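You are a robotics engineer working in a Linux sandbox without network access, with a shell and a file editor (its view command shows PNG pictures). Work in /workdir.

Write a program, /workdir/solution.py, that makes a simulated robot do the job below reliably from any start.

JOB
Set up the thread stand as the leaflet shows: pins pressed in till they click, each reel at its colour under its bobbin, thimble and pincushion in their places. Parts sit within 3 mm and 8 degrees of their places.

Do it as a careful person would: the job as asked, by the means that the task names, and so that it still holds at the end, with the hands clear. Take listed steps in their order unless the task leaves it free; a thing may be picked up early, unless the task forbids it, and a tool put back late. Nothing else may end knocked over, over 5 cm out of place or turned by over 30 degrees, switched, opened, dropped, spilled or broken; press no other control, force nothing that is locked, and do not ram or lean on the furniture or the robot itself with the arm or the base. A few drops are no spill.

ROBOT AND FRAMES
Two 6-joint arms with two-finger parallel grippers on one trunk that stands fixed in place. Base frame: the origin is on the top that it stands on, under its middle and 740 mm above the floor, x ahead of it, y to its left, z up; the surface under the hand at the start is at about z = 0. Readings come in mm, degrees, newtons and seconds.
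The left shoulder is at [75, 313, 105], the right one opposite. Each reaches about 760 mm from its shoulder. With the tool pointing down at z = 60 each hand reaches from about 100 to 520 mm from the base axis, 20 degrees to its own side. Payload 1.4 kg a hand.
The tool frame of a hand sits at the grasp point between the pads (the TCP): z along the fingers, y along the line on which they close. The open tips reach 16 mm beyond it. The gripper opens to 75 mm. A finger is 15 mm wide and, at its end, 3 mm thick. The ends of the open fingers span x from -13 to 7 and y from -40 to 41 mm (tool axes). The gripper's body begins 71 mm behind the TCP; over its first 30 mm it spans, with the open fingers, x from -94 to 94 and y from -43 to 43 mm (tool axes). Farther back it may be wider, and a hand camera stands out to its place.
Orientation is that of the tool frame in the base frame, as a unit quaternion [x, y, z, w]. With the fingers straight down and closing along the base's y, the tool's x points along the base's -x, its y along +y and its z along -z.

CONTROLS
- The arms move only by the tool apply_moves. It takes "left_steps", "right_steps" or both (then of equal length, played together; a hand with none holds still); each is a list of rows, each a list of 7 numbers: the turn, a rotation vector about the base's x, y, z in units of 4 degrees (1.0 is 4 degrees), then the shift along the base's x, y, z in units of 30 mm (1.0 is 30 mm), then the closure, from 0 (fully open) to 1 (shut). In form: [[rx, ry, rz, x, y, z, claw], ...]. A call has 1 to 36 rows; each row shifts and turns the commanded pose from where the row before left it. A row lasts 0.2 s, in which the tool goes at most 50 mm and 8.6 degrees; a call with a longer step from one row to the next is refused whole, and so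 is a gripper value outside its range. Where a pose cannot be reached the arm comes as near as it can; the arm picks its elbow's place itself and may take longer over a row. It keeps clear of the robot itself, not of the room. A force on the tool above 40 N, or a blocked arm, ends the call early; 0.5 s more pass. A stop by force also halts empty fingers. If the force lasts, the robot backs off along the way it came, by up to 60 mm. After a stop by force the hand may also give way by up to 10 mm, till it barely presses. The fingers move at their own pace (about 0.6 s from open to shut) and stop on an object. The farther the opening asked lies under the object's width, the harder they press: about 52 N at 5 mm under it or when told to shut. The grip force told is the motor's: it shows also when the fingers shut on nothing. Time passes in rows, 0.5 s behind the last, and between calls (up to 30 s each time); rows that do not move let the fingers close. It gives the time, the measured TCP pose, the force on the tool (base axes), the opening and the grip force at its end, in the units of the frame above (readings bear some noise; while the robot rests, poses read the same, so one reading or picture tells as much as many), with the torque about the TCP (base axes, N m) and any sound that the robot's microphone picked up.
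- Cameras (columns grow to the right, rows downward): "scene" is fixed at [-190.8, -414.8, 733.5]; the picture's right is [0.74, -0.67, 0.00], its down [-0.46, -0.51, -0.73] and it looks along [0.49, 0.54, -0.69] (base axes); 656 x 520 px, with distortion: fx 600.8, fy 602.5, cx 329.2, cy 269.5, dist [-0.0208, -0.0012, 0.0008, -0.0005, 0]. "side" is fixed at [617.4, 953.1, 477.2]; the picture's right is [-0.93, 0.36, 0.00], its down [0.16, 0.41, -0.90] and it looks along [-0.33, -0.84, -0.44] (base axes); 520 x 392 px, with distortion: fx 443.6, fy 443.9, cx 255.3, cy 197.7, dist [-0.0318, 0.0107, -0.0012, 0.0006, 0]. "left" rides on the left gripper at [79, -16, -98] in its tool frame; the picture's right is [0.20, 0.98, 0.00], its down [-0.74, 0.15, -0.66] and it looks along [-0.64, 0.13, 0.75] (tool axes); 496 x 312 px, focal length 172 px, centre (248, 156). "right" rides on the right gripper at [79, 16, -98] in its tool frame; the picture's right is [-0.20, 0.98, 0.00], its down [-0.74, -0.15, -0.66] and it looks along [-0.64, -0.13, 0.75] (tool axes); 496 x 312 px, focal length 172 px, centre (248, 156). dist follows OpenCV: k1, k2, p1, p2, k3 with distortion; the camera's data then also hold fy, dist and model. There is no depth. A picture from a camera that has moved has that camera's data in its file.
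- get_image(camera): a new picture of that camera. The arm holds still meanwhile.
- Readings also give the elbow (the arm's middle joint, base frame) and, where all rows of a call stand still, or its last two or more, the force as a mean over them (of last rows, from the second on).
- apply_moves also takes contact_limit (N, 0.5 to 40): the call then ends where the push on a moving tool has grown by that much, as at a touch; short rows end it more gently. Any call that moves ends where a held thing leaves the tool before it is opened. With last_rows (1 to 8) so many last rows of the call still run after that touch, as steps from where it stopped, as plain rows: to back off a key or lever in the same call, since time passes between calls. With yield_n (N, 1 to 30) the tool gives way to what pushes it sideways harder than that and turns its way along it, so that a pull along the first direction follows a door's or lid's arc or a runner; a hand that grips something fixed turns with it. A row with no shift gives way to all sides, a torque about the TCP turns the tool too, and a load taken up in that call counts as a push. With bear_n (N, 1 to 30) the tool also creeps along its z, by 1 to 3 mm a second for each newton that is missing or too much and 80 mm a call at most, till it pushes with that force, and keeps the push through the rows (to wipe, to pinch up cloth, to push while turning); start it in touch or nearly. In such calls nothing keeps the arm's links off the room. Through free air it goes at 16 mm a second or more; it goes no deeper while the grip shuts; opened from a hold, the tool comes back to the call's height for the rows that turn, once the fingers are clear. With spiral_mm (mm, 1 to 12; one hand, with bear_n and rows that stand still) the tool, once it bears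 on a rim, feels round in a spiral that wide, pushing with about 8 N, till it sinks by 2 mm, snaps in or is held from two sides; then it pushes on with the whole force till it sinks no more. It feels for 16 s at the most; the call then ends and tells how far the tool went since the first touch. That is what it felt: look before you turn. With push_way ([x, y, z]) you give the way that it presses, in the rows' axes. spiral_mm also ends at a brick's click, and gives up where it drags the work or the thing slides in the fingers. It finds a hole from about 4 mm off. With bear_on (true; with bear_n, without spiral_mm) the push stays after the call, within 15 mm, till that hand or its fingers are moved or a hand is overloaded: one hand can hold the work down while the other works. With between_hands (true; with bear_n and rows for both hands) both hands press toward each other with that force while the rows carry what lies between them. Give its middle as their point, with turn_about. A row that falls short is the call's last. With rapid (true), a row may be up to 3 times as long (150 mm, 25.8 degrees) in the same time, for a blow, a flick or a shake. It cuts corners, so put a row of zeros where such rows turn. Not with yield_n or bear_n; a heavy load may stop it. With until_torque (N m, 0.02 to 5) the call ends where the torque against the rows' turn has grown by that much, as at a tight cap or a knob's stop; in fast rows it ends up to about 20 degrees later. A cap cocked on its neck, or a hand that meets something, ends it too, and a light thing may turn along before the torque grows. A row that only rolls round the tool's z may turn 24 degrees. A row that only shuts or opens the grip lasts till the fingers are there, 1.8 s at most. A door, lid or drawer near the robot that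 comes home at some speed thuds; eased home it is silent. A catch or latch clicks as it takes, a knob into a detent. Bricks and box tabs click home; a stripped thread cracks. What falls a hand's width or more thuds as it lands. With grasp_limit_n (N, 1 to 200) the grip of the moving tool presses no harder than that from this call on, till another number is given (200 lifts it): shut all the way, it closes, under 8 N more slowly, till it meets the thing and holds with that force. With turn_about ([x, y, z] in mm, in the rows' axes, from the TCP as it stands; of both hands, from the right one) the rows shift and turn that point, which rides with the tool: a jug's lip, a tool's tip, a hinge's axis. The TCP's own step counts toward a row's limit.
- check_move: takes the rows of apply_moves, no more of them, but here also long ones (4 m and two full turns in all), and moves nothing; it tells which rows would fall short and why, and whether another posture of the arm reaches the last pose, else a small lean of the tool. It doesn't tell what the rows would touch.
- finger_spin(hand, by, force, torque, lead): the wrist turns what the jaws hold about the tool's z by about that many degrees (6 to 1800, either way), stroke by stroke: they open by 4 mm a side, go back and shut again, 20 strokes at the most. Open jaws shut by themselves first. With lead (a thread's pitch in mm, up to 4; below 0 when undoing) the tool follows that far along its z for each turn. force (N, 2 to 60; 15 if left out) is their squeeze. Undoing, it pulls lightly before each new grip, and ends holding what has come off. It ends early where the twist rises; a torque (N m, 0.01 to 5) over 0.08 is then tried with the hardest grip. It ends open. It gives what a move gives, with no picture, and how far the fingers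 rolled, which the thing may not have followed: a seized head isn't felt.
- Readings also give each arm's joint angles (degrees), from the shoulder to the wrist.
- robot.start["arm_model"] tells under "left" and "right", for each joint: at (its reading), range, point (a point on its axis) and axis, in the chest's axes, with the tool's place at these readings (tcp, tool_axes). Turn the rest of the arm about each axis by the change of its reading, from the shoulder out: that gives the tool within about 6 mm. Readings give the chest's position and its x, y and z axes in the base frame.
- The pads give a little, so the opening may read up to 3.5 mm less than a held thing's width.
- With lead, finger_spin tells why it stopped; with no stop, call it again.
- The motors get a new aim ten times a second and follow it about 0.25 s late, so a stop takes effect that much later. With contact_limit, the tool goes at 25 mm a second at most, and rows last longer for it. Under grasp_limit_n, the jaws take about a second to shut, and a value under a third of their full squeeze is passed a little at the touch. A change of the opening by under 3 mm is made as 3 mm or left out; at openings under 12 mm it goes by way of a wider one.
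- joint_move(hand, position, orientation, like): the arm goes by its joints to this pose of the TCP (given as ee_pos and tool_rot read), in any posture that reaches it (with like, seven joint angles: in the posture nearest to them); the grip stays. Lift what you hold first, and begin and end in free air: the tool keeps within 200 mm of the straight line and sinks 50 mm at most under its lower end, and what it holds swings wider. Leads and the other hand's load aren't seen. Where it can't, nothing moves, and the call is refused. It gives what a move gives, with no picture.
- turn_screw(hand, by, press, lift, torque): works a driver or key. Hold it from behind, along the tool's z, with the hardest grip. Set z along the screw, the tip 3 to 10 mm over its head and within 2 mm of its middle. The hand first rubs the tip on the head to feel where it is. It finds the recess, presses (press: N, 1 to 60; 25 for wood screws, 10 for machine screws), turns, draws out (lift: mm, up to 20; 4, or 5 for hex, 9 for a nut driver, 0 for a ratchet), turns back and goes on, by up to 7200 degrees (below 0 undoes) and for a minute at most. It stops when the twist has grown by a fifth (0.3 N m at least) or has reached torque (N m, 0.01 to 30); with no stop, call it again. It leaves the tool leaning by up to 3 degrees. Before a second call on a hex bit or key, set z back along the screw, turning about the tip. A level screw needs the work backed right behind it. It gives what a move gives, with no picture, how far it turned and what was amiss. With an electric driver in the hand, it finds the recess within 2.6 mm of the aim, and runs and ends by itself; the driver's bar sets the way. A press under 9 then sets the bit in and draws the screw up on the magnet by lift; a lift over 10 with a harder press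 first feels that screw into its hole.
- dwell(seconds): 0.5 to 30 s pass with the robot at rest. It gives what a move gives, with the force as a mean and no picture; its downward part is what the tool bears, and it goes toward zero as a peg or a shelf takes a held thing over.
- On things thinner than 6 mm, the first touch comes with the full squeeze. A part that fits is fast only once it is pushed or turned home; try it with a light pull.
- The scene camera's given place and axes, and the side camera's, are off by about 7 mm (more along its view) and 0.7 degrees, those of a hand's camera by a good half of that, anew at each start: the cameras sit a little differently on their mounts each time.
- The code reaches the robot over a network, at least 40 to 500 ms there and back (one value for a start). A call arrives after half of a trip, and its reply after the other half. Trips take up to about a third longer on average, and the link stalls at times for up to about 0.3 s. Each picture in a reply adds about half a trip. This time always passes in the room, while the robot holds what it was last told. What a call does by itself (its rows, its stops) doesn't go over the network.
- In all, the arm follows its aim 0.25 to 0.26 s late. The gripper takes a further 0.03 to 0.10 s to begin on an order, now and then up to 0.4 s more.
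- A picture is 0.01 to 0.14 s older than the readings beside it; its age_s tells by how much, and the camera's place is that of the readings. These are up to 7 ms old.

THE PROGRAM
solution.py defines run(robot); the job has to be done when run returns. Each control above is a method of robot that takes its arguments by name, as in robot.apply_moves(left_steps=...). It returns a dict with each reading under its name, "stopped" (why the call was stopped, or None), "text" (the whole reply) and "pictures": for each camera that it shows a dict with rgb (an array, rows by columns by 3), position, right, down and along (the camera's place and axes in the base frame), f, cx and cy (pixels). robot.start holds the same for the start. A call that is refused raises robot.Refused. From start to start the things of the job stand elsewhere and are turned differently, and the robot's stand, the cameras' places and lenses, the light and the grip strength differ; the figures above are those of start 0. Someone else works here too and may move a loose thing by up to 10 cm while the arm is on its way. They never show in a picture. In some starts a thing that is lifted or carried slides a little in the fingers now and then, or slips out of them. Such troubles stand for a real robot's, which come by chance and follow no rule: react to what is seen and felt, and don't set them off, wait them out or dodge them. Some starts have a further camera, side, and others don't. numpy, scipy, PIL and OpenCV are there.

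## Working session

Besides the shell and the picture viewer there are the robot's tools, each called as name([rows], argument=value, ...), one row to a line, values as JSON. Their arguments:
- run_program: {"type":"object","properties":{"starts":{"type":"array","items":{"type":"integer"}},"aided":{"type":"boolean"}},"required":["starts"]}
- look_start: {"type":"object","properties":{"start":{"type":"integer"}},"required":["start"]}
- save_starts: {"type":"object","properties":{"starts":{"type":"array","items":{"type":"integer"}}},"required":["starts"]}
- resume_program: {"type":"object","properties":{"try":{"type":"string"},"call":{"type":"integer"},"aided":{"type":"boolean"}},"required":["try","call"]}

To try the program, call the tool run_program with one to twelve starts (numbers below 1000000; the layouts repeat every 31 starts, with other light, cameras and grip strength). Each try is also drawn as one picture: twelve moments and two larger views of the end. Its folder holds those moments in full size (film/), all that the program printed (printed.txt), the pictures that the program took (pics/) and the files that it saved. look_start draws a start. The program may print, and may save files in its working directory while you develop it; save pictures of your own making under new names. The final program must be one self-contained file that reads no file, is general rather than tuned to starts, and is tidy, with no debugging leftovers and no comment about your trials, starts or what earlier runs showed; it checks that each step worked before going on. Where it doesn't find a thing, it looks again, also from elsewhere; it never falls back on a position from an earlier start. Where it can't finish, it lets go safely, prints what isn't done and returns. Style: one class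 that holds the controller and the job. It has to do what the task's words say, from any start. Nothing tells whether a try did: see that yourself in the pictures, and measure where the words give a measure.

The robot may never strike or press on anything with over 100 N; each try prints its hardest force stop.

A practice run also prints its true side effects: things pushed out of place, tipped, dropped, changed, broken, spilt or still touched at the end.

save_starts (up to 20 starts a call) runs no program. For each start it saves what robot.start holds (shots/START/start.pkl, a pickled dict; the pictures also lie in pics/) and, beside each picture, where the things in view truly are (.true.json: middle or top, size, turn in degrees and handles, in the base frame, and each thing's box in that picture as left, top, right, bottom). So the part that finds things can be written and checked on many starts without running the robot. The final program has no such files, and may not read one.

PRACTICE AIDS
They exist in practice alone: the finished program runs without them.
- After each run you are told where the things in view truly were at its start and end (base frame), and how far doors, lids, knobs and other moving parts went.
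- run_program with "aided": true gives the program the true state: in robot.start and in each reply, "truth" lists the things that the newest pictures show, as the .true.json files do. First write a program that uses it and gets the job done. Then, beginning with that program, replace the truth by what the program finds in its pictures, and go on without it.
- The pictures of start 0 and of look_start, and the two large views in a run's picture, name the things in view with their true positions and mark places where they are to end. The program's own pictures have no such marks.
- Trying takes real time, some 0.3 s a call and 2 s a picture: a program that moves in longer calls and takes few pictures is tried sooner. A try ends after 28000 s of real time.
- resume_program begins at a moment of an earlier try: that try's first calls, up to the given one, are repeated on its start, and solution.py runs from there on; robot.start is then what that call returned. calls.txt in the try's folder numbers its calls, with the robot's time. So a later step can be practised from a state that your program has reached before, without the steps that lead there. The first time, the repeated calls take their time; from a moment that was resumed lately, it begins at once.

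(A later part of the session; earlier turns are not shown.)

```bash
cd /workdir && cat src/1_filter.py src/4_motion.py
```

```text
class ThreadStandJob:
    """The controller and the job."""

    def __init__(self, robot):
        self.robot = robot
        self.random = np.random.default_rng(0)
        self.state, self.spread = np.zeros(0), np.zeros((0, 0))
        self.cameras = {name: self.add_state(np.zeros(6), [5, 5, 6] + [0.55 * DEG] * 3)
                        for name in robot.start["pictures"] if name not in SIDES}
        self.gains, self.heard = {}, ""
        self.arms = {}
        for hand in SIDES:
            joints = self.read_joints(hand, robot.start)
            self.arms[hand] = Record(
                slot=self.add_arm(), joints=joints, command=joints.copy(), bias=np.zeros(6),
                way=np.zeros(6), gap=FULL_GAP, opening=FULL_GAP, load=None, tips_seen=0, in_step=False)
        self.bounds = np.full(len(BEARINGS), -np.inf)
        for hand, arm in self.arms.items():
            self.widen(shoulder(hand), 140)
            self.widen(self.arm_balls(arm.joints, shoulder(hand))[-1, :3], 125)
        self.stand, self.holder, self.leaflet, table = (self.add_frame() for _ in range(4))
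        self.set_frame(table, np.zeros(3), [0.5, 0.5, DEG])
        self.dots = [self.add_thing("dot", c, self.stand, place) for c, place in zip(COLOURS, DOTS)]
        self.holes = [self.add_thing("hole", c, self.stand, place) for c, place in zip(COLOURS, HOLES)]
        self.pins = [self.add_thing("pin", None, self.holder, place, f"pin {k + 1}") for k, place in enumerate(SOCKETS)]
        self.reels = [self.add_thing("reel", c) for c in COLOURS]
        self.bobbins = [self.add_thing("bobbin", c) for c in COLOURS]
        self.cushion, self.thimble = self.add_thing("pincushion"), self.add_thing("thimble")
        self.parts = self.pins + self.reels + self.bobbins + [self.cushion, self.thimble]
        self.things = self.parts + self.dots + self.holes + [self.add_thing("mast", None, table)]

    # ---------------------------------------------------------------- the filter

    def add_state(self, mean, spread):
        first = len(self.state)
        self.state = np.r_[self.state, mean]
        self.spread = np.pad(self.spread, (0, len(mean)))
        self.spread[first:, first:] = np.diag(np.square(spread))
        return slice(first, len(self.state))

    def add_arm(self):
        slot, coupling = self.add_state(ARM_MEAN, ARM_SPREAD), np.eye(len(ARM_MEAN))
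        places, axes, _ = chain(HOME)
        coupling[BASE, OFFSET] = -np.cross(axes, places[6] - places[:6]).T
        self.spread[slot, slot] = coupling @ self.spread[slot, slot] @ coupling.T
        return slot

    def add_frame(self):
        """A place and turn on the table."""
        return Record(slot=self.add_state(np.zeros(3), np.ones(3)), known=False)

    def set_frame(self, frame, pose, spread):
        self.state[frame.slot] = pose
        self.spread[frame.slot], self.spread[:, frame.slot] = 0, 0
        self.spread[frame.slot, frame.slot] = np.diag(np.square(spread))
        frame.known = True

    def loosen(self, frame, shift, angle=0.0):
        self.spread[frame.slot, frame.slot] += np.diag(np.square([shift, shift, angle]))

    @staticmethod
    def spread_of(frame, spread):
        return np.sqrt(np.diag(spread)[frame.slot][:2].max())

    def add_thing(self, kind, colour=None, frame=None, foot=(0, 0, 0), name=None):
        """A round thing: the middle of its foot and its axis, in a frame or in the hand that holds it."""
        own = self.add_frame() if kind in GRIPS else None
        return Record(name=name or f"{colour or 'the'} {kind}", kind=kind, colour=colour, own=own,
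                      frame=frame or own, foot=np.array(foot, float), axis=UP, hand=None, done=False,
                      radius=SIZES[kind][0], height=SIZES[kind][1], sightings=0, misses=0, tried=[], fallen=False)

    def frame_pose(self, frame):
        x, y, yaw = self.state[frame.slot]
        return np.array([x, y, 0.0]), turn(2, yaw)

    def in_frame(self, frame, points):
        place, axes = self.frame_pose(frame)
        return place + points @ axes.T

    def pose_of(self, thing):
        place, axes = self.tool_pose(thing.hand) if thing.hand else self.frame_pose(thing.frame)
        return place + axes @ thing.foot, axes @ thing.axis

    def middle_of(self, thing):
        foot, axis = self.pose_of(thing)
        return foot + axis * thing.height / 2

    def error_model(self, hand, joints):
        """How the errors of the joints follow from an arm's share of the filter."""
        model = np.zeros(joints.shape + ARM_MEAN.shape)
        model[..., OFFSET] = model[..., WOBBLE] = np.eye(6)
        model[..., 1:5, SAG] = gravity(joints)[..., None] * np.eye(4)
        model[..., 0, LASH] = self.arms[hand].way[0]
        return model

    def joint_error(self, hand, joints):
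        return self.error_model(hand, joints) @ self.state[self.arms[hand].slot]

    def true_joints(self, hand):
        joints = self.arms[hand].joints
        return joints + self.joint_error(hand, joints)

    def motor_joints(self, hand, joints):
        return joints - self.joint_error(hand, joints - self.joint_error(hand, joints))

    def base(self, hand):
        return shoulder(hand) + self.state[self.arms[hand].slot][BASE]

    def tool_pose(self, hand):
        return forward(self.true_joints(hand), self.base(hand))

    def posture(self, hand, place, tool):
        return inverse(place - self.base(hand), tool)

    @staticmethod
    def read_joints(hand, reply):
        """The motors' angles from the joint readings, refined by the finer reading of the TCP."""
        side, read = SIDES[hand], reply[f"{hand}_joint angles"]
        joints = np.radians([-side * read[0], read[1], read[3] - 90, read[4] - 90, side * (read[5] - 90),
                             side * read[6]])
        places, axes, tool = chain(joints, shoulder(hand))
        read_tool = Rotation.from_quat(reply[f"{hand}_tool_rot"]).as_matrix()
        slope = np.r_[np.cross(axes, places[6] - places[:6]).T / 0.1, axes.T / 0.001, np.eye(6) / 0.001]
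        miss = np.r_[(reply[f"{hand}_ee_pos"] - places[6]) / 0.1, spin_of(read_tool @ tool.T) / 0.001, np.zeros(6)]
        return joints + np.linalg.lstsq(slope, miss, rcond=None)[0]

    def take_readings(self, reply):
        self.reply, self.heard = reply, self.heard + str(reply.get("heard", ""))
        for hand, arm in self.arms.items():
            joints = self.read_joints(hand, reply)
            moved = joints - arm.joints
            arm.way = np.where(np.abs(moved) > 0.12 * DEG, np.sign(moved), arm.way)
            arm.joints, arm.gap = joints, reply[f"{hand}_finger_gap"]
            if length(moved) > 0.15 * DEG:
                keep = 0.93 * np.exp(-length(moved) / (25 * DEG))
                index = np.arange(len(self.state))[arm.slot][WOBBLE]
                self.state[index] *= keep
                self.spread[index] *= keep
                self.spread[:, index] *= keep
                self.spread[index, index] += (1 - keep ** 2) * ARM_SPREAD[WOBBLE] ** 2

    def aim(self, view):
        """Sets a view's pose from the filter, and the slope of its shift and turn over the state."""
        view.slope = np.zeros((6, len(self.state)))
        if view.name in self.cameras:
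            slot = self.cameras[view.name]
            view.place, view.axes = view.told[0] + self.state[slot][:3], spin(self.state[slot][3:]) @ view.told[1]
            view.slope[:, slot] = np.eye(6)
            return
        slot = self.arms[view.name].slot
        model, error = self.error_model(view.name, view.joints), self.state[slot]
        places, axes, tool = chain(view.joints + model @ error, self.base(view.name))
        mount = camera_mount(view.name)
        view.tool = places[6], tool
        view.place = places[6] + tool @ (mount[0] + error[MOUNT][:3])
        view.axes = tool @ spin(error[MOUNT][3:]) @ mount[1]
        slope = np.r_[np.cross(axes, view.place - places[:6]).T, axes.T] @ model
        slope[:, MOUNT], slope[:3, BASE] = np.kron(np.eye(2), tool), np.eye(3)
        view.slope[:, slot] = slope

    def predict(self, view, frame, point):
        """A point of a frame, or else of the view's tool, in the camera's axes, with its slope."""
        slope = view.slope.copy()
        if frame:
            place, axes = self.frame_pose(frame)
            slope[:3, frame.slot] -= np.c_[np.eye(3)[:, :2], np.cross(UP, axes @ point)]
        else:
            place, axes = view.tool
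            slope[:, self.arms[view.name].slot][:, np.r_[OFFSET, SAG, LASH, WOBBLE, BASE]] = 0
        sight = place + axes @ point - view.place
        return sight @ view.axes, view.axes.T @ (np.cross(sight, slope[3:].T).T - slope[:3])

    def correct(self, view, sightings):
        """Corrects the filter by sightings of points, leaving out those that the rest contradict."""
        prior, kept = self.state.copy(), list(sightings)
        for _ in range(3):
            self.aim(view)
            if not kept:
                return kept
            slopes, misses = [], []
            for sighting in kept:
                expected, slope = self.predict(view, sighting.frame, sighting.point)
                slopes.append(sighting.weight @ slope)
                misses.append(sighting.weight @ (sighting.seen - expected + slope @ (self.state - prior)))
            while kept:
                slope, miss = np.concatenate(slopes), np.concatenate(misses)
                trust = np.linalg.inv(slope @ self.spread @ slope.T + np.eye(len(miss)))
                pull, count = (trust @ miss).reshape(-1, 3), np.arange(len(kept))
                blocks = trust.reshape(len(kept), 3, -1, 3)[count, :, count]
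                surprise = (pull * np.linalg.solve(blocks, pull[..., None])[..., 0]).sum(1)
                worst = np.argmax(surprise)
                if surprise[worst] < 20:
                    break
                del kept[worst], slopes[worst], misses[worst]
            gain = self.spread @ slope.T @ trust
            self.state = prior + gain @ miss if kept else prior
        if kept:
            spread = self.spread - gain @ slope @ self.spread
            self.spread = (spread + spread.T) / 2
        self.aim(view)
        return kept

    @staticmethod
    def sighting(view, frame, point, seen, scatter, pixels):
        """A point of a frame, seen at a place with the given covariance and an error in pixels."""
        sight = seen - view.place
        scatter = scatter + np.eye(3) * (pixels * (sight @ view.axes[:, 2]) / view.focal[0]) ** 2
        scatter = scatter + np.outer(sight, sight) * 0.02 ** 2
        weight = np.linalg.inv(np.linalg.cholesky(view.axes.T @ scatter @ view.axes))
        return Record(frame=frame, point=point, seen=sight @ view.axes, weight=weight)

    # ---------------------------------------------------------------- moves

    def commands_for(self, hand, path, push):
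        """The motors' commands that lead through true postures, allowing for the joints' errors, droop and play.

        A push (N) for each posture leads the motors on so far that the tool presses straight down with it.
        """
        arm, path = self.arms[hand], np.asarray(path)
        places, axes, _ = chain(path)
        levers = np.cross(axes, places[:, 6:] - places[:, :6])[..., 2] / 1000
        motors = self.motor_joints(hand, path) - np.reshape(push, (-1, 1)) * levers / STIFFNESS
        commands, reached, way = [arm.command], arm.joints.copy(), np.zeros(6)
        for target in motors:
            moving = np.abs(target - reached) > 0.07 * DEG
            way, reached = np.where(moving, np.sign(target - reached), way), np.where(moving, target, reached)
            lead = np.where(moving, PLAY * way, np.clip(commands[-1] - target - arm.bias, -PLAY, PLAY))
            commands.append(np.clip(target + arm.bias + lead, LIMITS[0] + 0.5 * DEG, LIMITS[1] - 0.5 * DEG))
        turns, shifts = steps_between(commands)
        counts = np.maximum(length(turns) / (7.5 * DEG), length(shifts) / 44).astype(int) + 2
        return np.concatenate([np.linspace(a, b, n)[1:] for a, b, n in zip(commands, commands[1:], counts)]), way

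    def rows_for(self, hand, commands):
        arm = self.arms[hand]
        turns, shifts = steps_between([arm.command, *commands])
        return np.c_[turns / (4 * DEG), shifts / 30, np.full(len(shifts), 1 - arm.opening / FULL_GAP)].tolist()

    def drive(self, hand, path, touching=False, push=0.0):
        """Leads an arm through true postures, one a row."""
        arm = self.arms[hand]
        commands, way = self.commands_for(hand, path, push)
        for batch in np.split(commands, range(36, len(commands), 36)):
            arm.in_step = False
            self.take_readings(self.robot.apply_moves(**{f"{hand}_steps": self.rows_for(hand, batch)}))
            require(not self.reply["stopped"], f"the {hand} arm was stopped")
            require("out of reach" not in self.reply["text"], f"the {hand} arm fell short")
            arm.command, arm.in_step = batch[-1], True
            require(not arm.load or self.has(hand, arm.load), "it left the fingers")
        if not touching:
            arm.bias = arm.bias + 0.5 * np.abs(way) * np.clip(arm.command - arm.joints - PLAY * way - arm.bias,
                                                              -1.5 * DEG, 1.5 * DEG)

    def has(self, hand, thing):
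        return self.arms[hand].gap > 0.4 * GRIPS[thing.kind][0]

    def get_in_step(self, hand):
        """Tells the arm where it is as an absolute pose, so that its commanded pose is known again."""
        arm = self.arms[hand]
        if not arm.in_step:
            arm.command = arm.joints
            command = np.clip(arm.joints + arm.bias, LIMITS[0] + DEG, LIMITS[1] - DEG)
            place, tool = forward(command, shoulder(hand))
            self.take_readings(self.robot.joint_move(hand=hand, position=place.tolist(),
                                                     orientation=Rotation.from_matrix(tool).as_quat().tolist()))
            arm.command, arm.in_step = command, True

    def travel(self, hand, goal, beyond=None):
        """Takes an arm through free air to a posture. With a posture beyond it, asks the robot about both first."""
        require(np.isfinite(goal).all(), "it is out of reach")
        ways = (self.route(hand, goal, margin) for margin in (16, 16, 9, 4))
        way, path = next((way for way in ways if way is not None), None), []
        require(way is not None, f"the {hand} arm finds no clear way")
        for a, b in zip(way, way[1:]):
            places = forward(np.linspace(a, b, 9))[0]
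            count = max(length(np.diff(places, axis=0)).sum() / 26, np.abs(b - a).sum() / (5 * DEG))
            shares = np.linspace(0, 1, int(count) + 5)[1:]
            path += list(a + (shares - 0.45 * np.sin(2 * np.pi * shares) / (2 * np.pi))[:, None] * (b - a))
        if beyond is not None:
            commands = self.commands_for(hand, path + [beyond], 0)[0]
            rows = self.rows_for(hand, [*commands[-2::-(len(commands) // 30 + 1)][::-1], commands[-1]])
            answer = self.robot.check_move(**{f"{hand}_steps": rows})["text"]
            require("fall short" not in answer, "the robot is in its own way " + answer)
        self.drive(hand, path)

    def glide(self, hand, place, tool, pace=5.0, touching=False):
        """Moves the TCP along a straight line, by pace a row."""
        start, axes = self.tool_pose(hand)
        twist = spin_of(tool @ axes.T)
        shares = np.linspace(0, 1, int(max(length(place - start) / pace, length(twist) / (2 * DEG))) + 2)[1:, None]
        path = self.posture(hand, start + shares * (place - start), spin(shares * twist) @ axes)
        require(np.isfinite(path).all(), "it is out of reach")
        self.drive(hand, path, touching)

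    def trim(self, hand, point, place, tool, tolerance):
        """Brings a point of the tool to where a pose would put it, by moving as few joints as will do."""
        goal = place + tool @ point
        for attempt in range(7):
            joints = self.true_joints(hand)
            places, axes, now = chain(joints, self.base(hand))
            here = places[6] + now @ point
            weights = np.array([1, 1, 0.5, 25, 25, 6])
            miss = np.r_[goal - here, spin_of(tool @ now.T)] * weights
            if length(miss) < tolerance or attempt == 6 or miss[2] < 0 and self.reply[f"{hand}_ft_force"][2] > 3.5:
                break
            slope = np.r_[np.cross(axes, here - places[:6]).T, axes.T] * weights[:, None]
            options = []
            for used in itertools.product((0, 1), repeat=6):
                step = np.linalg.lstsq(np.r_[slope * used, 8 * np.eye(6)], np.r_[miss, np.zeros(6)], rcond=None)[0]
                step[np.abs(step) < 0.08 * DEG] = 0
                jerk = ((slope * JERK * (step != 0)) ** 2).sum()
                options.append((length(miss - slope @ step) ** 2 + 0.5 * jerk, step))
            step = min(options, key=lambda option: option[0])[1]
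            if not step.any():
                break
            self.drive(hand, [joints + step] * 2)

    def set_gap(self, hand, gap):
        arm = self.arms[hand]
        arm.opening = float(np.clip(gap, 0, FULL_GAP))
        rows = [[0] * 6 + [1 - arm.opening / FULL_GAP]] * 3
        self.take_readings(self.robot.apply_moves(**{f"{hand}_steps": rows}))

    def look(self, name, sought=None):
        """Takes a picture and learns from it."""
        view = self.view_of(name, self.robot.get_image(camera=name)["pictures"][name])
        arm = self.arms.get(name)
        if arm and arm.tips_seen < 3 and arm.gap > 60 and not arm.load:
            self.calibrate_camera(view)
            self.mask_arms(view)
        if arm and arm.load:
            self.see_load(view, arm.load)
        self.see(view, sought)
        return view
```

```bash
cd /workdir && cat src/5_job.py src/6_work.py src/dev.py mk.py
```

```text
    # ---------------------------------------------------------------- finding everything

    def park(self, hand):
        if np.abs(self.true_joints(hand) - self.parking(hand)).max() > 6 * DEG:
            self.travel(hand, self.parking(hand))

    def fixed_views(self):
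        return [self.view_of(name, self.robot.get_image(camera=name)["pictures"][name]) for name in self.cameras]

    def survey(self):
        """Finds the furniture with the fixed cameras, then looks around with both hands."""
        views = [self.view_of(name, self.robot.start["pictures"][name]) for name in self.cameras]
        for hand in SIDES:
            self.get_in_step(hand)
            self.look(hand)
            start = self.true_joints(hand)
            self.drive(hand, np.linspace(start, start - [0, 22 * DEG, 0, 0, 0, 0], 9)[1:])
            self.travel(hand, FOLDED)
        views += self.fixed_views()
        for hand, side in SIDES.items():
            self.travel(hand, FOLDED - [20 * side * DEG, 0, 0, 0, 0, 0])
        views += self.fixed_views()
        self.find_furniture(views, [self.stand, self.leaflet, self.holder])
        fixed, views = views, views + self.look_around()
        if sum(dot.sightings > 0 for dot in self.dots) < 4:
            self.find_furniture(views, [self.stand])
            views = fixed + self.look_around()
        self.find_furniture([view for view in views if view.name in self.cameras], [self.leaflet])
        self.find_furniture(views, [self.holder])
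        for view in fixed:
            self.see(view)

    def look_around(self, sought=None):
        """Looks over the table with both hands and the fixed cameras, or until a sought thing is seen."""
        views = []
        for hand in SIDES:
            self.park(hand)
        for hand in SIDES:
            views += [self.look(name) for name in self.cameras if sought]
            for lookout in LOOKOUTS:
                if any(sought in view.seen for view in views):
                    return views
                views += self.look_from(hand, *lookout)
            self.park(hand)
        return views + [self.look(name) for name in self.cameras]

    def look_from(self, hand, bearing, out, yaw, tilt):
        """Looks from high over the table, if the hand can get there."""
        arm, bearing, yaw = self.arms[hand], bearing * SIDES[hand] * DEG, yaw * SIDES[hand] * DEG
        if not arm.load:
            arm.opening = FULL_GAP
        for height in (185, 170, 155):
            place = shoulder(hand) + [out * np.cos(bearing), out * np.sin(bearing), height]
            joints = self.posture(hand, place, attitude(bearing + yaw, tilt * DEG))
            if self.leeway(hand, joints) > 2 * DEG:
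                if self.clearance(hand, joints[None], max(arm.gap, arm.opening), load=arm.load) > 18:
                    if not self.attempt(self.travel, hand, joints):
                        return [self.look(hand)]
                break
        return []

    def find_again(self, frame):
        """Finds the stand or the holder after it has been moved."""
        self.loosen(frame, 40, 10 * DEG)
        self.find_furniture(self.look_around(), [frame])
        for thing in self.things:
            if thing.frame is frame:
                thing.misses = 0
        for name in self.cameras:
            self.look(name)

    # ---------------------------------------------------------------- taking

    def see_load(self, view, thing):
        """Measures how the held thing sits in the fingers, also after it has slid in them.

        A pin looks alike all along its length, so how far it has slid is left to the touch.
        """
        (place, tool), grip = view.tool, thing.grip
        foot, axis, slack = place + tool @ grip.foot, tool @ grip.axis, np.diag(grip.slack) @ np.kron(np.eye(2), tool.T)
        clear = self.clear_of(view, thing, foot, axis, *self.solids())
        best = self.fit(view, thing, foot, axis, clear, slack, place) or Record(support=0)
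        if best.support < 0.6 and thing.kind != "pin":
            fits = [self.fit(view, thing, foot - slide * UP, axis, clear, 2 * slack, place) for slide in span(-6, 18, 3)]
            slid = max(filter(None, fits), key=lambda fit: fit.support, default=best)
            if slid.support > max(best.support + 0.2, 0.55):
                self.note("slid", thing.foot, thing.axis, (slid.foot - place) @ tool, slid.axis @ tool, best.support, slid.support)
                best, grip.foot, grip.axis = slid, (slid.foot - place) @ tool, slid.axis @ tool
        self.note("load", best.support and best.amounts, best.support)
        if best.support > 0.45:
            thing.foot, thing.axis = (best.foot - place) @ tool, best.axis @ tool

    def take(self, thing, plan):
        """Picks a thing up. Returns without it if it is elsewhere than was planned for."""
        hand, tool, arm, planned = plan.hand, plan.tool, self.arms[plan.hand], self.pose_of(thing)
        lift, sightings = self.lift(thing, planned[1]), thing.sightings

        def above(rise):
            return self.pose_of(thing)[0] - tool @ plan.hold + rise * UP

        self.park(other_than(hand))
        thing.tried.append((hand, tool, planned[0]))
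        arm.opening = GRIPS[thing.kind][0] + 16
        self.travel(hand, self.posture(hand, above(lift), tool), self.posture(hand, above(0), tool))
        self.look(hand, thing)
        foot, axis = self.pose_of(thing)
        if not thing.misses and (length(foot - planned[0]) > 6 or length(axis - planned[1]) > 8 * DEG):
            thing.tried.pop()
            return
        require(thing.misses < 2, "it is not where it was seen")
        for rise in (min(lift - 6, thing.height + 6 - GRIPS[thing.kind][1] * axis[2]), 0, 0, 0):
            self.glide(hand, above(rise), tool)
            self.trim(hand, plan.hold, above(rise), tool, 1.2)
            self.look(hand, thing if rise else None)
            off = above(rise) - self.tool_pose(hand)[0]
            self.note("take", rise, thing.misses, off)
            require(not rise or not thing.misses or thing.sightings > sightings and thing.kind in ("pin", "thimble"),
                    "it is not where it was seen")
            require(length(off) < 6, "it has been moved")
            if rise == 0 and length(off) < 1.6:
                break
        self.set_gap(hand, 0)
        self.note("shut", arm.gap)
        require(abs(arm.gap + 1 - GRIPS[thing.kind][0]) < 2.5, "the fingers missed it")
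        (foot, axis), (place, tool) = self.pose_of(thing), self.tool_pose(hand)
        thing.hand, thing.done, thing.misses, arm.load = hand, False, 0, thing
        thing.foot, thing.axis = self.foot_first(thing, (foot - place) @ tool * [1, 0, 1], unit(axis @ tool * [1, 0, 1]))
        thing.grip = Record(foot=thing.foot, axis=thing.axis, up=tool[2], slack=GRIP_SLACK * (1 if axis[2] > 0.7 else 2))
        self.glide(hand, place + lift * UP, tool, 4)
        self.look(hand)
        thing.tried.pop()

    # ---------------------------------------------------------------- placing

    def offset(self, thing, seat):
        """Where a thing's foot is, counted from its seat."""
        return self.pose_of(thing)[0] - self.in_frame(seat.frame, seat.point)

    def stance_at(self, thing, seat):
        """The best tool axes with which the held thing goes onto a seat, or None."""
        up = thing.axis if seat.upright else thing.grip.up
        cost, tools = self.seatings(thing.hand, thing, thing.foot[None], up[None], seat)
        self.note("stance", cost.min(), tools[0, cost.argmin()][:, 0], tools[0, cost.argmin()][:, 2])
        return tools[0, cost.argmin()] if np.isfinite(cost).any() else None

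    def carry(self, thing, seat, tool):
        """Takes the held thing to over a seat."""
        foot = self.in_frame(seat.frame, seat.point)
        thing.tried.append((thing.hand, tool, foot))
        self.park(other_than(thing.hand))
        self.travel(thing.hand, self.posture(thing.hand, foot + seat.rise * UP - tool @ thing.foot, tool))
        return self.look(thing.hand)

    def move_foot(self, thing, seat, offset, tool, touching=False):
        """Brings the held thing's foot to an offset from its seat."""
        tool = uprighting(tool @ thing.axis) @ tool if seat.upright else tool
        place = self.in_frame(seat.frame, seat.point) + offset - tool @ thing.foot
        self.glide(thing.hand, place, tool, 2.5 if length(offset - self.offset(thing, seat)) < 20 else 5, touching)
        if not touching:
            self.trim(thing.hand, thing.foot, place, tool, 0.35 * seat.play + 0.2)
        return self.offset(thing, seat)

    def press(self, hand, force):
        self.drive(hand, [self.true_joints(hand)] * 6, True, force * np.array([0.25, 0.5, 0.75, 1, 1, 1]))

    def press_home(self, thing, seat):
        """Presses a pin harder and harder as long as it sinks. Tells whether it has clicked."""
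        self.heard = ""
        for force in (16, 22, 28):
            before = self.offset(thing, seat)[2]
            self.press(thing.hand, force)
            after = self.offset(thing, seat)[2]
            self.note("press", force, self.offset(thing, seat), self.reply[f"{thing.hand}_ft_force"], self.heard)
            if "snap" in self.heard or after > max(seat.entry - 7, before - 4):
                break
        self.drive(thing.hand, [self.true_joints(thing.hand)] * 4, True, force * np.array([0.5, 0.2, 0, 0]))
        return "snap" in self.heard

    def enter(self, thing, seat, tool):
        """Dabs for the seat's opening, each time where it is likeliest to be, and pushes the thing home."""
        hand, spots = thing.hand, grid(span(-6, 6, 0.4), span(-6, 6, 0.4), [0])
        chance = np.exp(-0.5 * (length(spots) / 1.0) ** 2) + 0.03 * np.exp(-0.5 * (length(spots) / 3) ** 2)

        def finds(places):
            return 0.92 / (1 + (length(places[..., None, :] - spots) / seat.play) ** 6)

        for _ in range(12):
            aim = spots[np.argmax(finds(spots) @ chance)]
            for _ in range(3):
                self.move_foot(thing, seat, aim + (seat.entry + 4) * UP, tool)
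                view = self.look(hand)
                off = self.offset(thing, seat)
                self.note("hover", aim, off, self.pose_of(thing)[1] / DEG, [t.name for t in view.seen if t.frame is seat.frame].__len__())
                if length((off - aim)[:2]) < 0.5 * seat.play + 0.3 or off[2] > seat.entry + 6:
                    break
            touch = self.move_foot(thing, seat, aim + (seat.entry - 6.5) * UP, tool, True)
            self.note("dab", touch, self.reply[f"{hand}_ft_force"])
            if thing.kind == "pin":
                if self.press_home(thing, seat):
                    return
            elif touch[2] < seat.entry - 3:
                down = self.move_foot(thing, seat, touch * [1, 1, 0] - 0.5 * UP, tool, True)
                self.note("down", down, self.reply[f"{hand}_ft_force"])
                if down[2] < max(4, seat.entry - 9):
                    return
            if touch[2] > seat.entry + 2.5:
                thing.grip.foot = thing.grip.foot - thing.grip.axis * (touch[2] - seat.entry)
                thing.foot = thing.foot - thing.axis * (touch[2] - seat.entry)
            else:
                chance *= 1 - finds(touch * [1, 1, 0])
            self.move_foot(thing, seat, self.offset(thing, seat) * [1, 1, 0] + (seat.entry + 5) * UP, tool, True)
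        require(False, "it does not go in")

    def put(self, thing, seat, tool):
        """Seats the held thing on the stand and lets go of it."""
        self.loosen(self.stand, 0.3, 0.1 * DEG)
        view = self.carry(thing, seat, tool)
        if not any(mark.frame is self.stand for mark in view.seen) and sum(dot.misses > 0 for dot in self.dots) > 1:
            self.find_again(self.stand)
            return
        self.enter(thing, seat, tool)
        self.note("seated", self.offset(thing, seat), self.tool_pose(thing.hand)[1][:, 0], self.state[self.stand.slot][2] / DEG)
        thing.frame, thing.foot, thing.axis, thing.done, thing.tried = seat.frame, seat.point, UP, True, []
        self.let_go(thing, seat.rise)

    def set_aside(self, thing, goal):
        """Sets the held thing down on a clear spot, upright if it can, from where it can go on to its goal."""
        options = []
        for upright in (True, False)[thing.kind == "pin":]:
            axis = UP if upright else self.tool_pose(thing.hand)[1] @ thing.axis
            height = 0 if upright else -self.floor_under(thing, np.zeros(3), uprighting(thing.grip.up) @ thing.axis)
            for spot in self.free_spots(thing.hand, self.in_frame(goal.frame, goal.point)):
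                place, axes = self.frame_pose(self.stand)
                seat = Record(frame=self.stand, point=(spot + height * UP - place) @ axes, entry=0, rise=40,
                              upright=upright)
                tool = self.stance_at(thing, seat)
                if tool is not None:
                    options.append((self.plan(thing, spot + height * UP, tool @ thing.axis, goal).cost, seat, tool))
                    if options[-1][0] < 12:
                        break
            if options:
                break
        require(options, "there is no room to set it down")
        _, seat, tool = min(options, key=lambda option: option[0])
        self.carry(thing, seat, tool)
        self.move_foot(thing, seat, -1.5 * UP, tool, True)
        foot, axis = self.pose_of(thing)
        axis = UP if seat.upright else unit(axis * [1, 1, 0])
        self.leave_loose(thing, foot - self.floor_under(thing, foot, axis) * UP, axis, 3)
        self.let_go(thing, seat.rise)

    def leave_loose(self, thing, foot, axis, spread):
        """Notes that a thing rests somewhere by itself."""
        middle = foot + axis * thing.height / 2
        self.set_frame(thing.own, [middle[0], middle[1], 0], [spread, spread, DEG])
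        thing.frame, thing.axis, thing.done, thing.misses = thing.own, axis, False, 0
        thing.foot = foot - middle * [1, 1, 0]

    def let_go(self, thing, rise):
        """Opens the fingers and raises them clear."""
        hand, arm = thing.hand, self.arms[thing.hand]
        thing.hand, arm.load, thing.misses = None, None, 0
        self.set_gap(hand, arm.gap + 13)
        place, tool = self.tool_pose(hand)
        self.glide(hand, place + rise * UP, tool, 6)
        self.note("placed", thing.name, thing in self.look(hand, thing).seen, thing.misses)

    # ---------------------------------------------------------------- the job

    def seat_at(self, kind, surface):
        height, entry, play = FITS[kind]
        return Record(frame=self.stand, point=surface + height * UP, entry=entry, play=play, upright=True,
                      rise=max(entry + 16, SIZES[kind][1] + 9 - GRIPS[kind][1]))

    def attempt(self, step, *arguments):
        """Runs a step. If it breaks off, brings the hands into a safe state and gives the trouble."""
        try:
            return step(*arguments)
        except (RuntimeError, self.robot.Refused) as trouble:
            self.note("TROUBLE", str(trouble)[:200], self.reply["stopped"], self.heard)
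            self.loosen(self.stand, 2, 0.5 * DEG)
            for hand in SIDES:
                try:
                    self.recover(hand)
                except (RuntimeError, self.robot.Refused) as more:
                    self.note("MORE", str(more)[:200])
            return str(trouble)

    def recover(self, hand):
        """Takes stock of what a hand holds and raises it clear."""
        arm = self.arms[hand]
        self.get_in_step(hand)
        if arm.load and not self.has(hand, arm.load):
            thing, arm.load = arm.load, None
            thing.hand, thing.frame, thing.own.known, thing.tried, thing.fallen = None, thing.own, False, [], True
            self.take_readings(self.robot.dwell(seconds=3))
        if not arm.load and arm.opening == 0:
            self.set_gap(hand, arm.gap + 16)
        place, tool = self.tool_pose(hand)
        places = place + span(0, 90, 10)[:, None] * UP
        joints = self.posture(hand, places, tool)
        count = max(np.cumprod(self.leeway(hand, joints) > 0).sum(), 1)
        clear = self.clearance(hand, joints[:count], arm.gap, load=arm.load)
        best = np.argmax(np.minimum(clear, 14).round())
        if best:
            self.glide(hand, places[best], tool, touching=True)

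    def fetch(self, choices, seat):
        """Picks up whichever of some things is handiest, by a hold that suits the seat."""
        if any(thing.frame is self.holder and thing.misses > 1 for thing in choices):
            self.find_again(self.holder)
        choices = [thing for thing in choices if thing.frame.known and thing.misses < 2] or choices[:1]
        if not choices[0].frame.known or choices[0].misses > 1:
            self.look_around(choices[0])
            require(choices[0].frame.known, "it is not to be seen")
        plans = []
        for thing in choices:
            plans.append(self.plan(thing, *self.pose_of(thing), seat))
            if plans[-1].cost < 1:
                break
        plan, thing = min(zip(plans, choices), key=lambda pair: pair[0].cost)
        require(np.isfinite(plan.cost), "no hand can take it")
        self.note("plan", thing.name, plan.cost, plan.hand, plan.tool[:, 2], *self.pose_of(thing))
        self.take(thing, plan)

    def install(self, choices, seat):
        """Brings one of some things to a seat, or a step nearer to it."""
        if not any(thing.hand for thing in choices):
            self.fetch(choices, seat)
        for thing in choices:
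            if thing.hand:
                tool = self.stance_at(thing, seat)
                if tool is None:
                    self.set_aside(thing, seat)
                else:
                    self.put(thing, seat, tool)

    def work(self):
        self.survey()
        steps = [(self.pins, self.seat_at("pin", hole)) for hole in HOLES]
        steps += [([thing], self.seat_at(thing.kind, hole))
                  for things in (self.reels, self.bobbins) for thing, hole in zip(things, HOLES)]
        steps += [([self.cushion], self.seat_at("pincushion", RECESS)), ([self.thimble], self.seat_at("thimble", PEG))]
        for things, seat in steps:
            choices, trouble = [thing for thing in things if not thing.done], None
            for _ in range(8):
                trouble = self.attempt(self.install, choices, seat)
                if any(thing.done for thing in choices):
                    break
            else:
                print(f"Not done: {choices[0].name}: {trouble}")
                if any(thing.hand for thing in choices) or choices[0].kind == "pin":
                    return
        for hand in SIDES:
            self.park(hand)

    def note(self, *words):
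        pass


def run(robot):
    ThreadStandJob(robot).work()


import pickle, time, traceback, os
np.set_printoptions(precision=2, suppress=True, linewidth=200)
class Spy:
    def __init__(s, robot): s.r, s.n, s.start, s.Refused, s.truth, s.log = robot, 0, robot.start, robot.Refused, None, []
    def __getattr__(s, name):
        def call(**k):
            s.n += 1
            t = time.time(); r = getattr(s.r, name)(**k); r['real'] = time.time() - t
            if name == 'get_image' and r.get('truth'): s.truth = r['truth']
            s.log.append((s.n, name, k, {a: b for a, b in r.items() if a != 'pictures'}))
            return r
        return call
class Dev(ThreadStandJob):
    def __init__(s, robot):
        s.out = open('notes.txt', 'w'); s.snaps = open('snaps.pkl', 'wb'); s.t0 = time.time()
        super().__init__(Spy(robot))
    def note(s, *w):
        f = lambda a: '%.2f' % a if isinstance(a, float) else '(' + ' '.join(map(f, a)) + ')' if isinstance(a, tuple) else str(a)
        print('#%d' % s.robot.n, *map(f, w), file=s.out, flush=True)
    def dump(s): return {k: v for k, v in s.__dict__.items() if k not in ('robot', 'out', 'snaps', 'reply')}
    def view_of(s, name, picture):
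        pickle.dump((s.robot.n, name, {k: v for k, v in picture.items() if k != 'rgb'}, s.dump(), s.robot.truth), s.snaps)
        return super().view_of(name, picture)
    def restore(s, path, call):
        with open(path, 'rb') as f:
            while True:
                n, _, _, d, _ = pickle.load(f)
                if n == call: break
        s.__dict__.update(d); s.robot.n = n; s.t0 = time.time()
    def go(s):
        try: s.main()
        except Exception: print(traceback.format_exc()[-900:])
        s.note('real', time.time() - s.t0, 'cpu', time.process_time(), 'MB', __import__('resource').getrusage(0).ru_maxrss // 1000)
        pickle.dump((s.robot.log, s.dump()), open('log.pkl', 'wb')); s.snaps.close()
    def main(s): s.work()
def run(robot): Dev(robot).go()
import sys,glob
s=''.join(open(f).read() for f in sorted(glob.glob('/workdir/src/[0-9]*.py')))
for a in sys.argv[1:]: s+=open(a).read()
compile(s,'s','exec');open('/workdir/solution.py','w').write(s)
```

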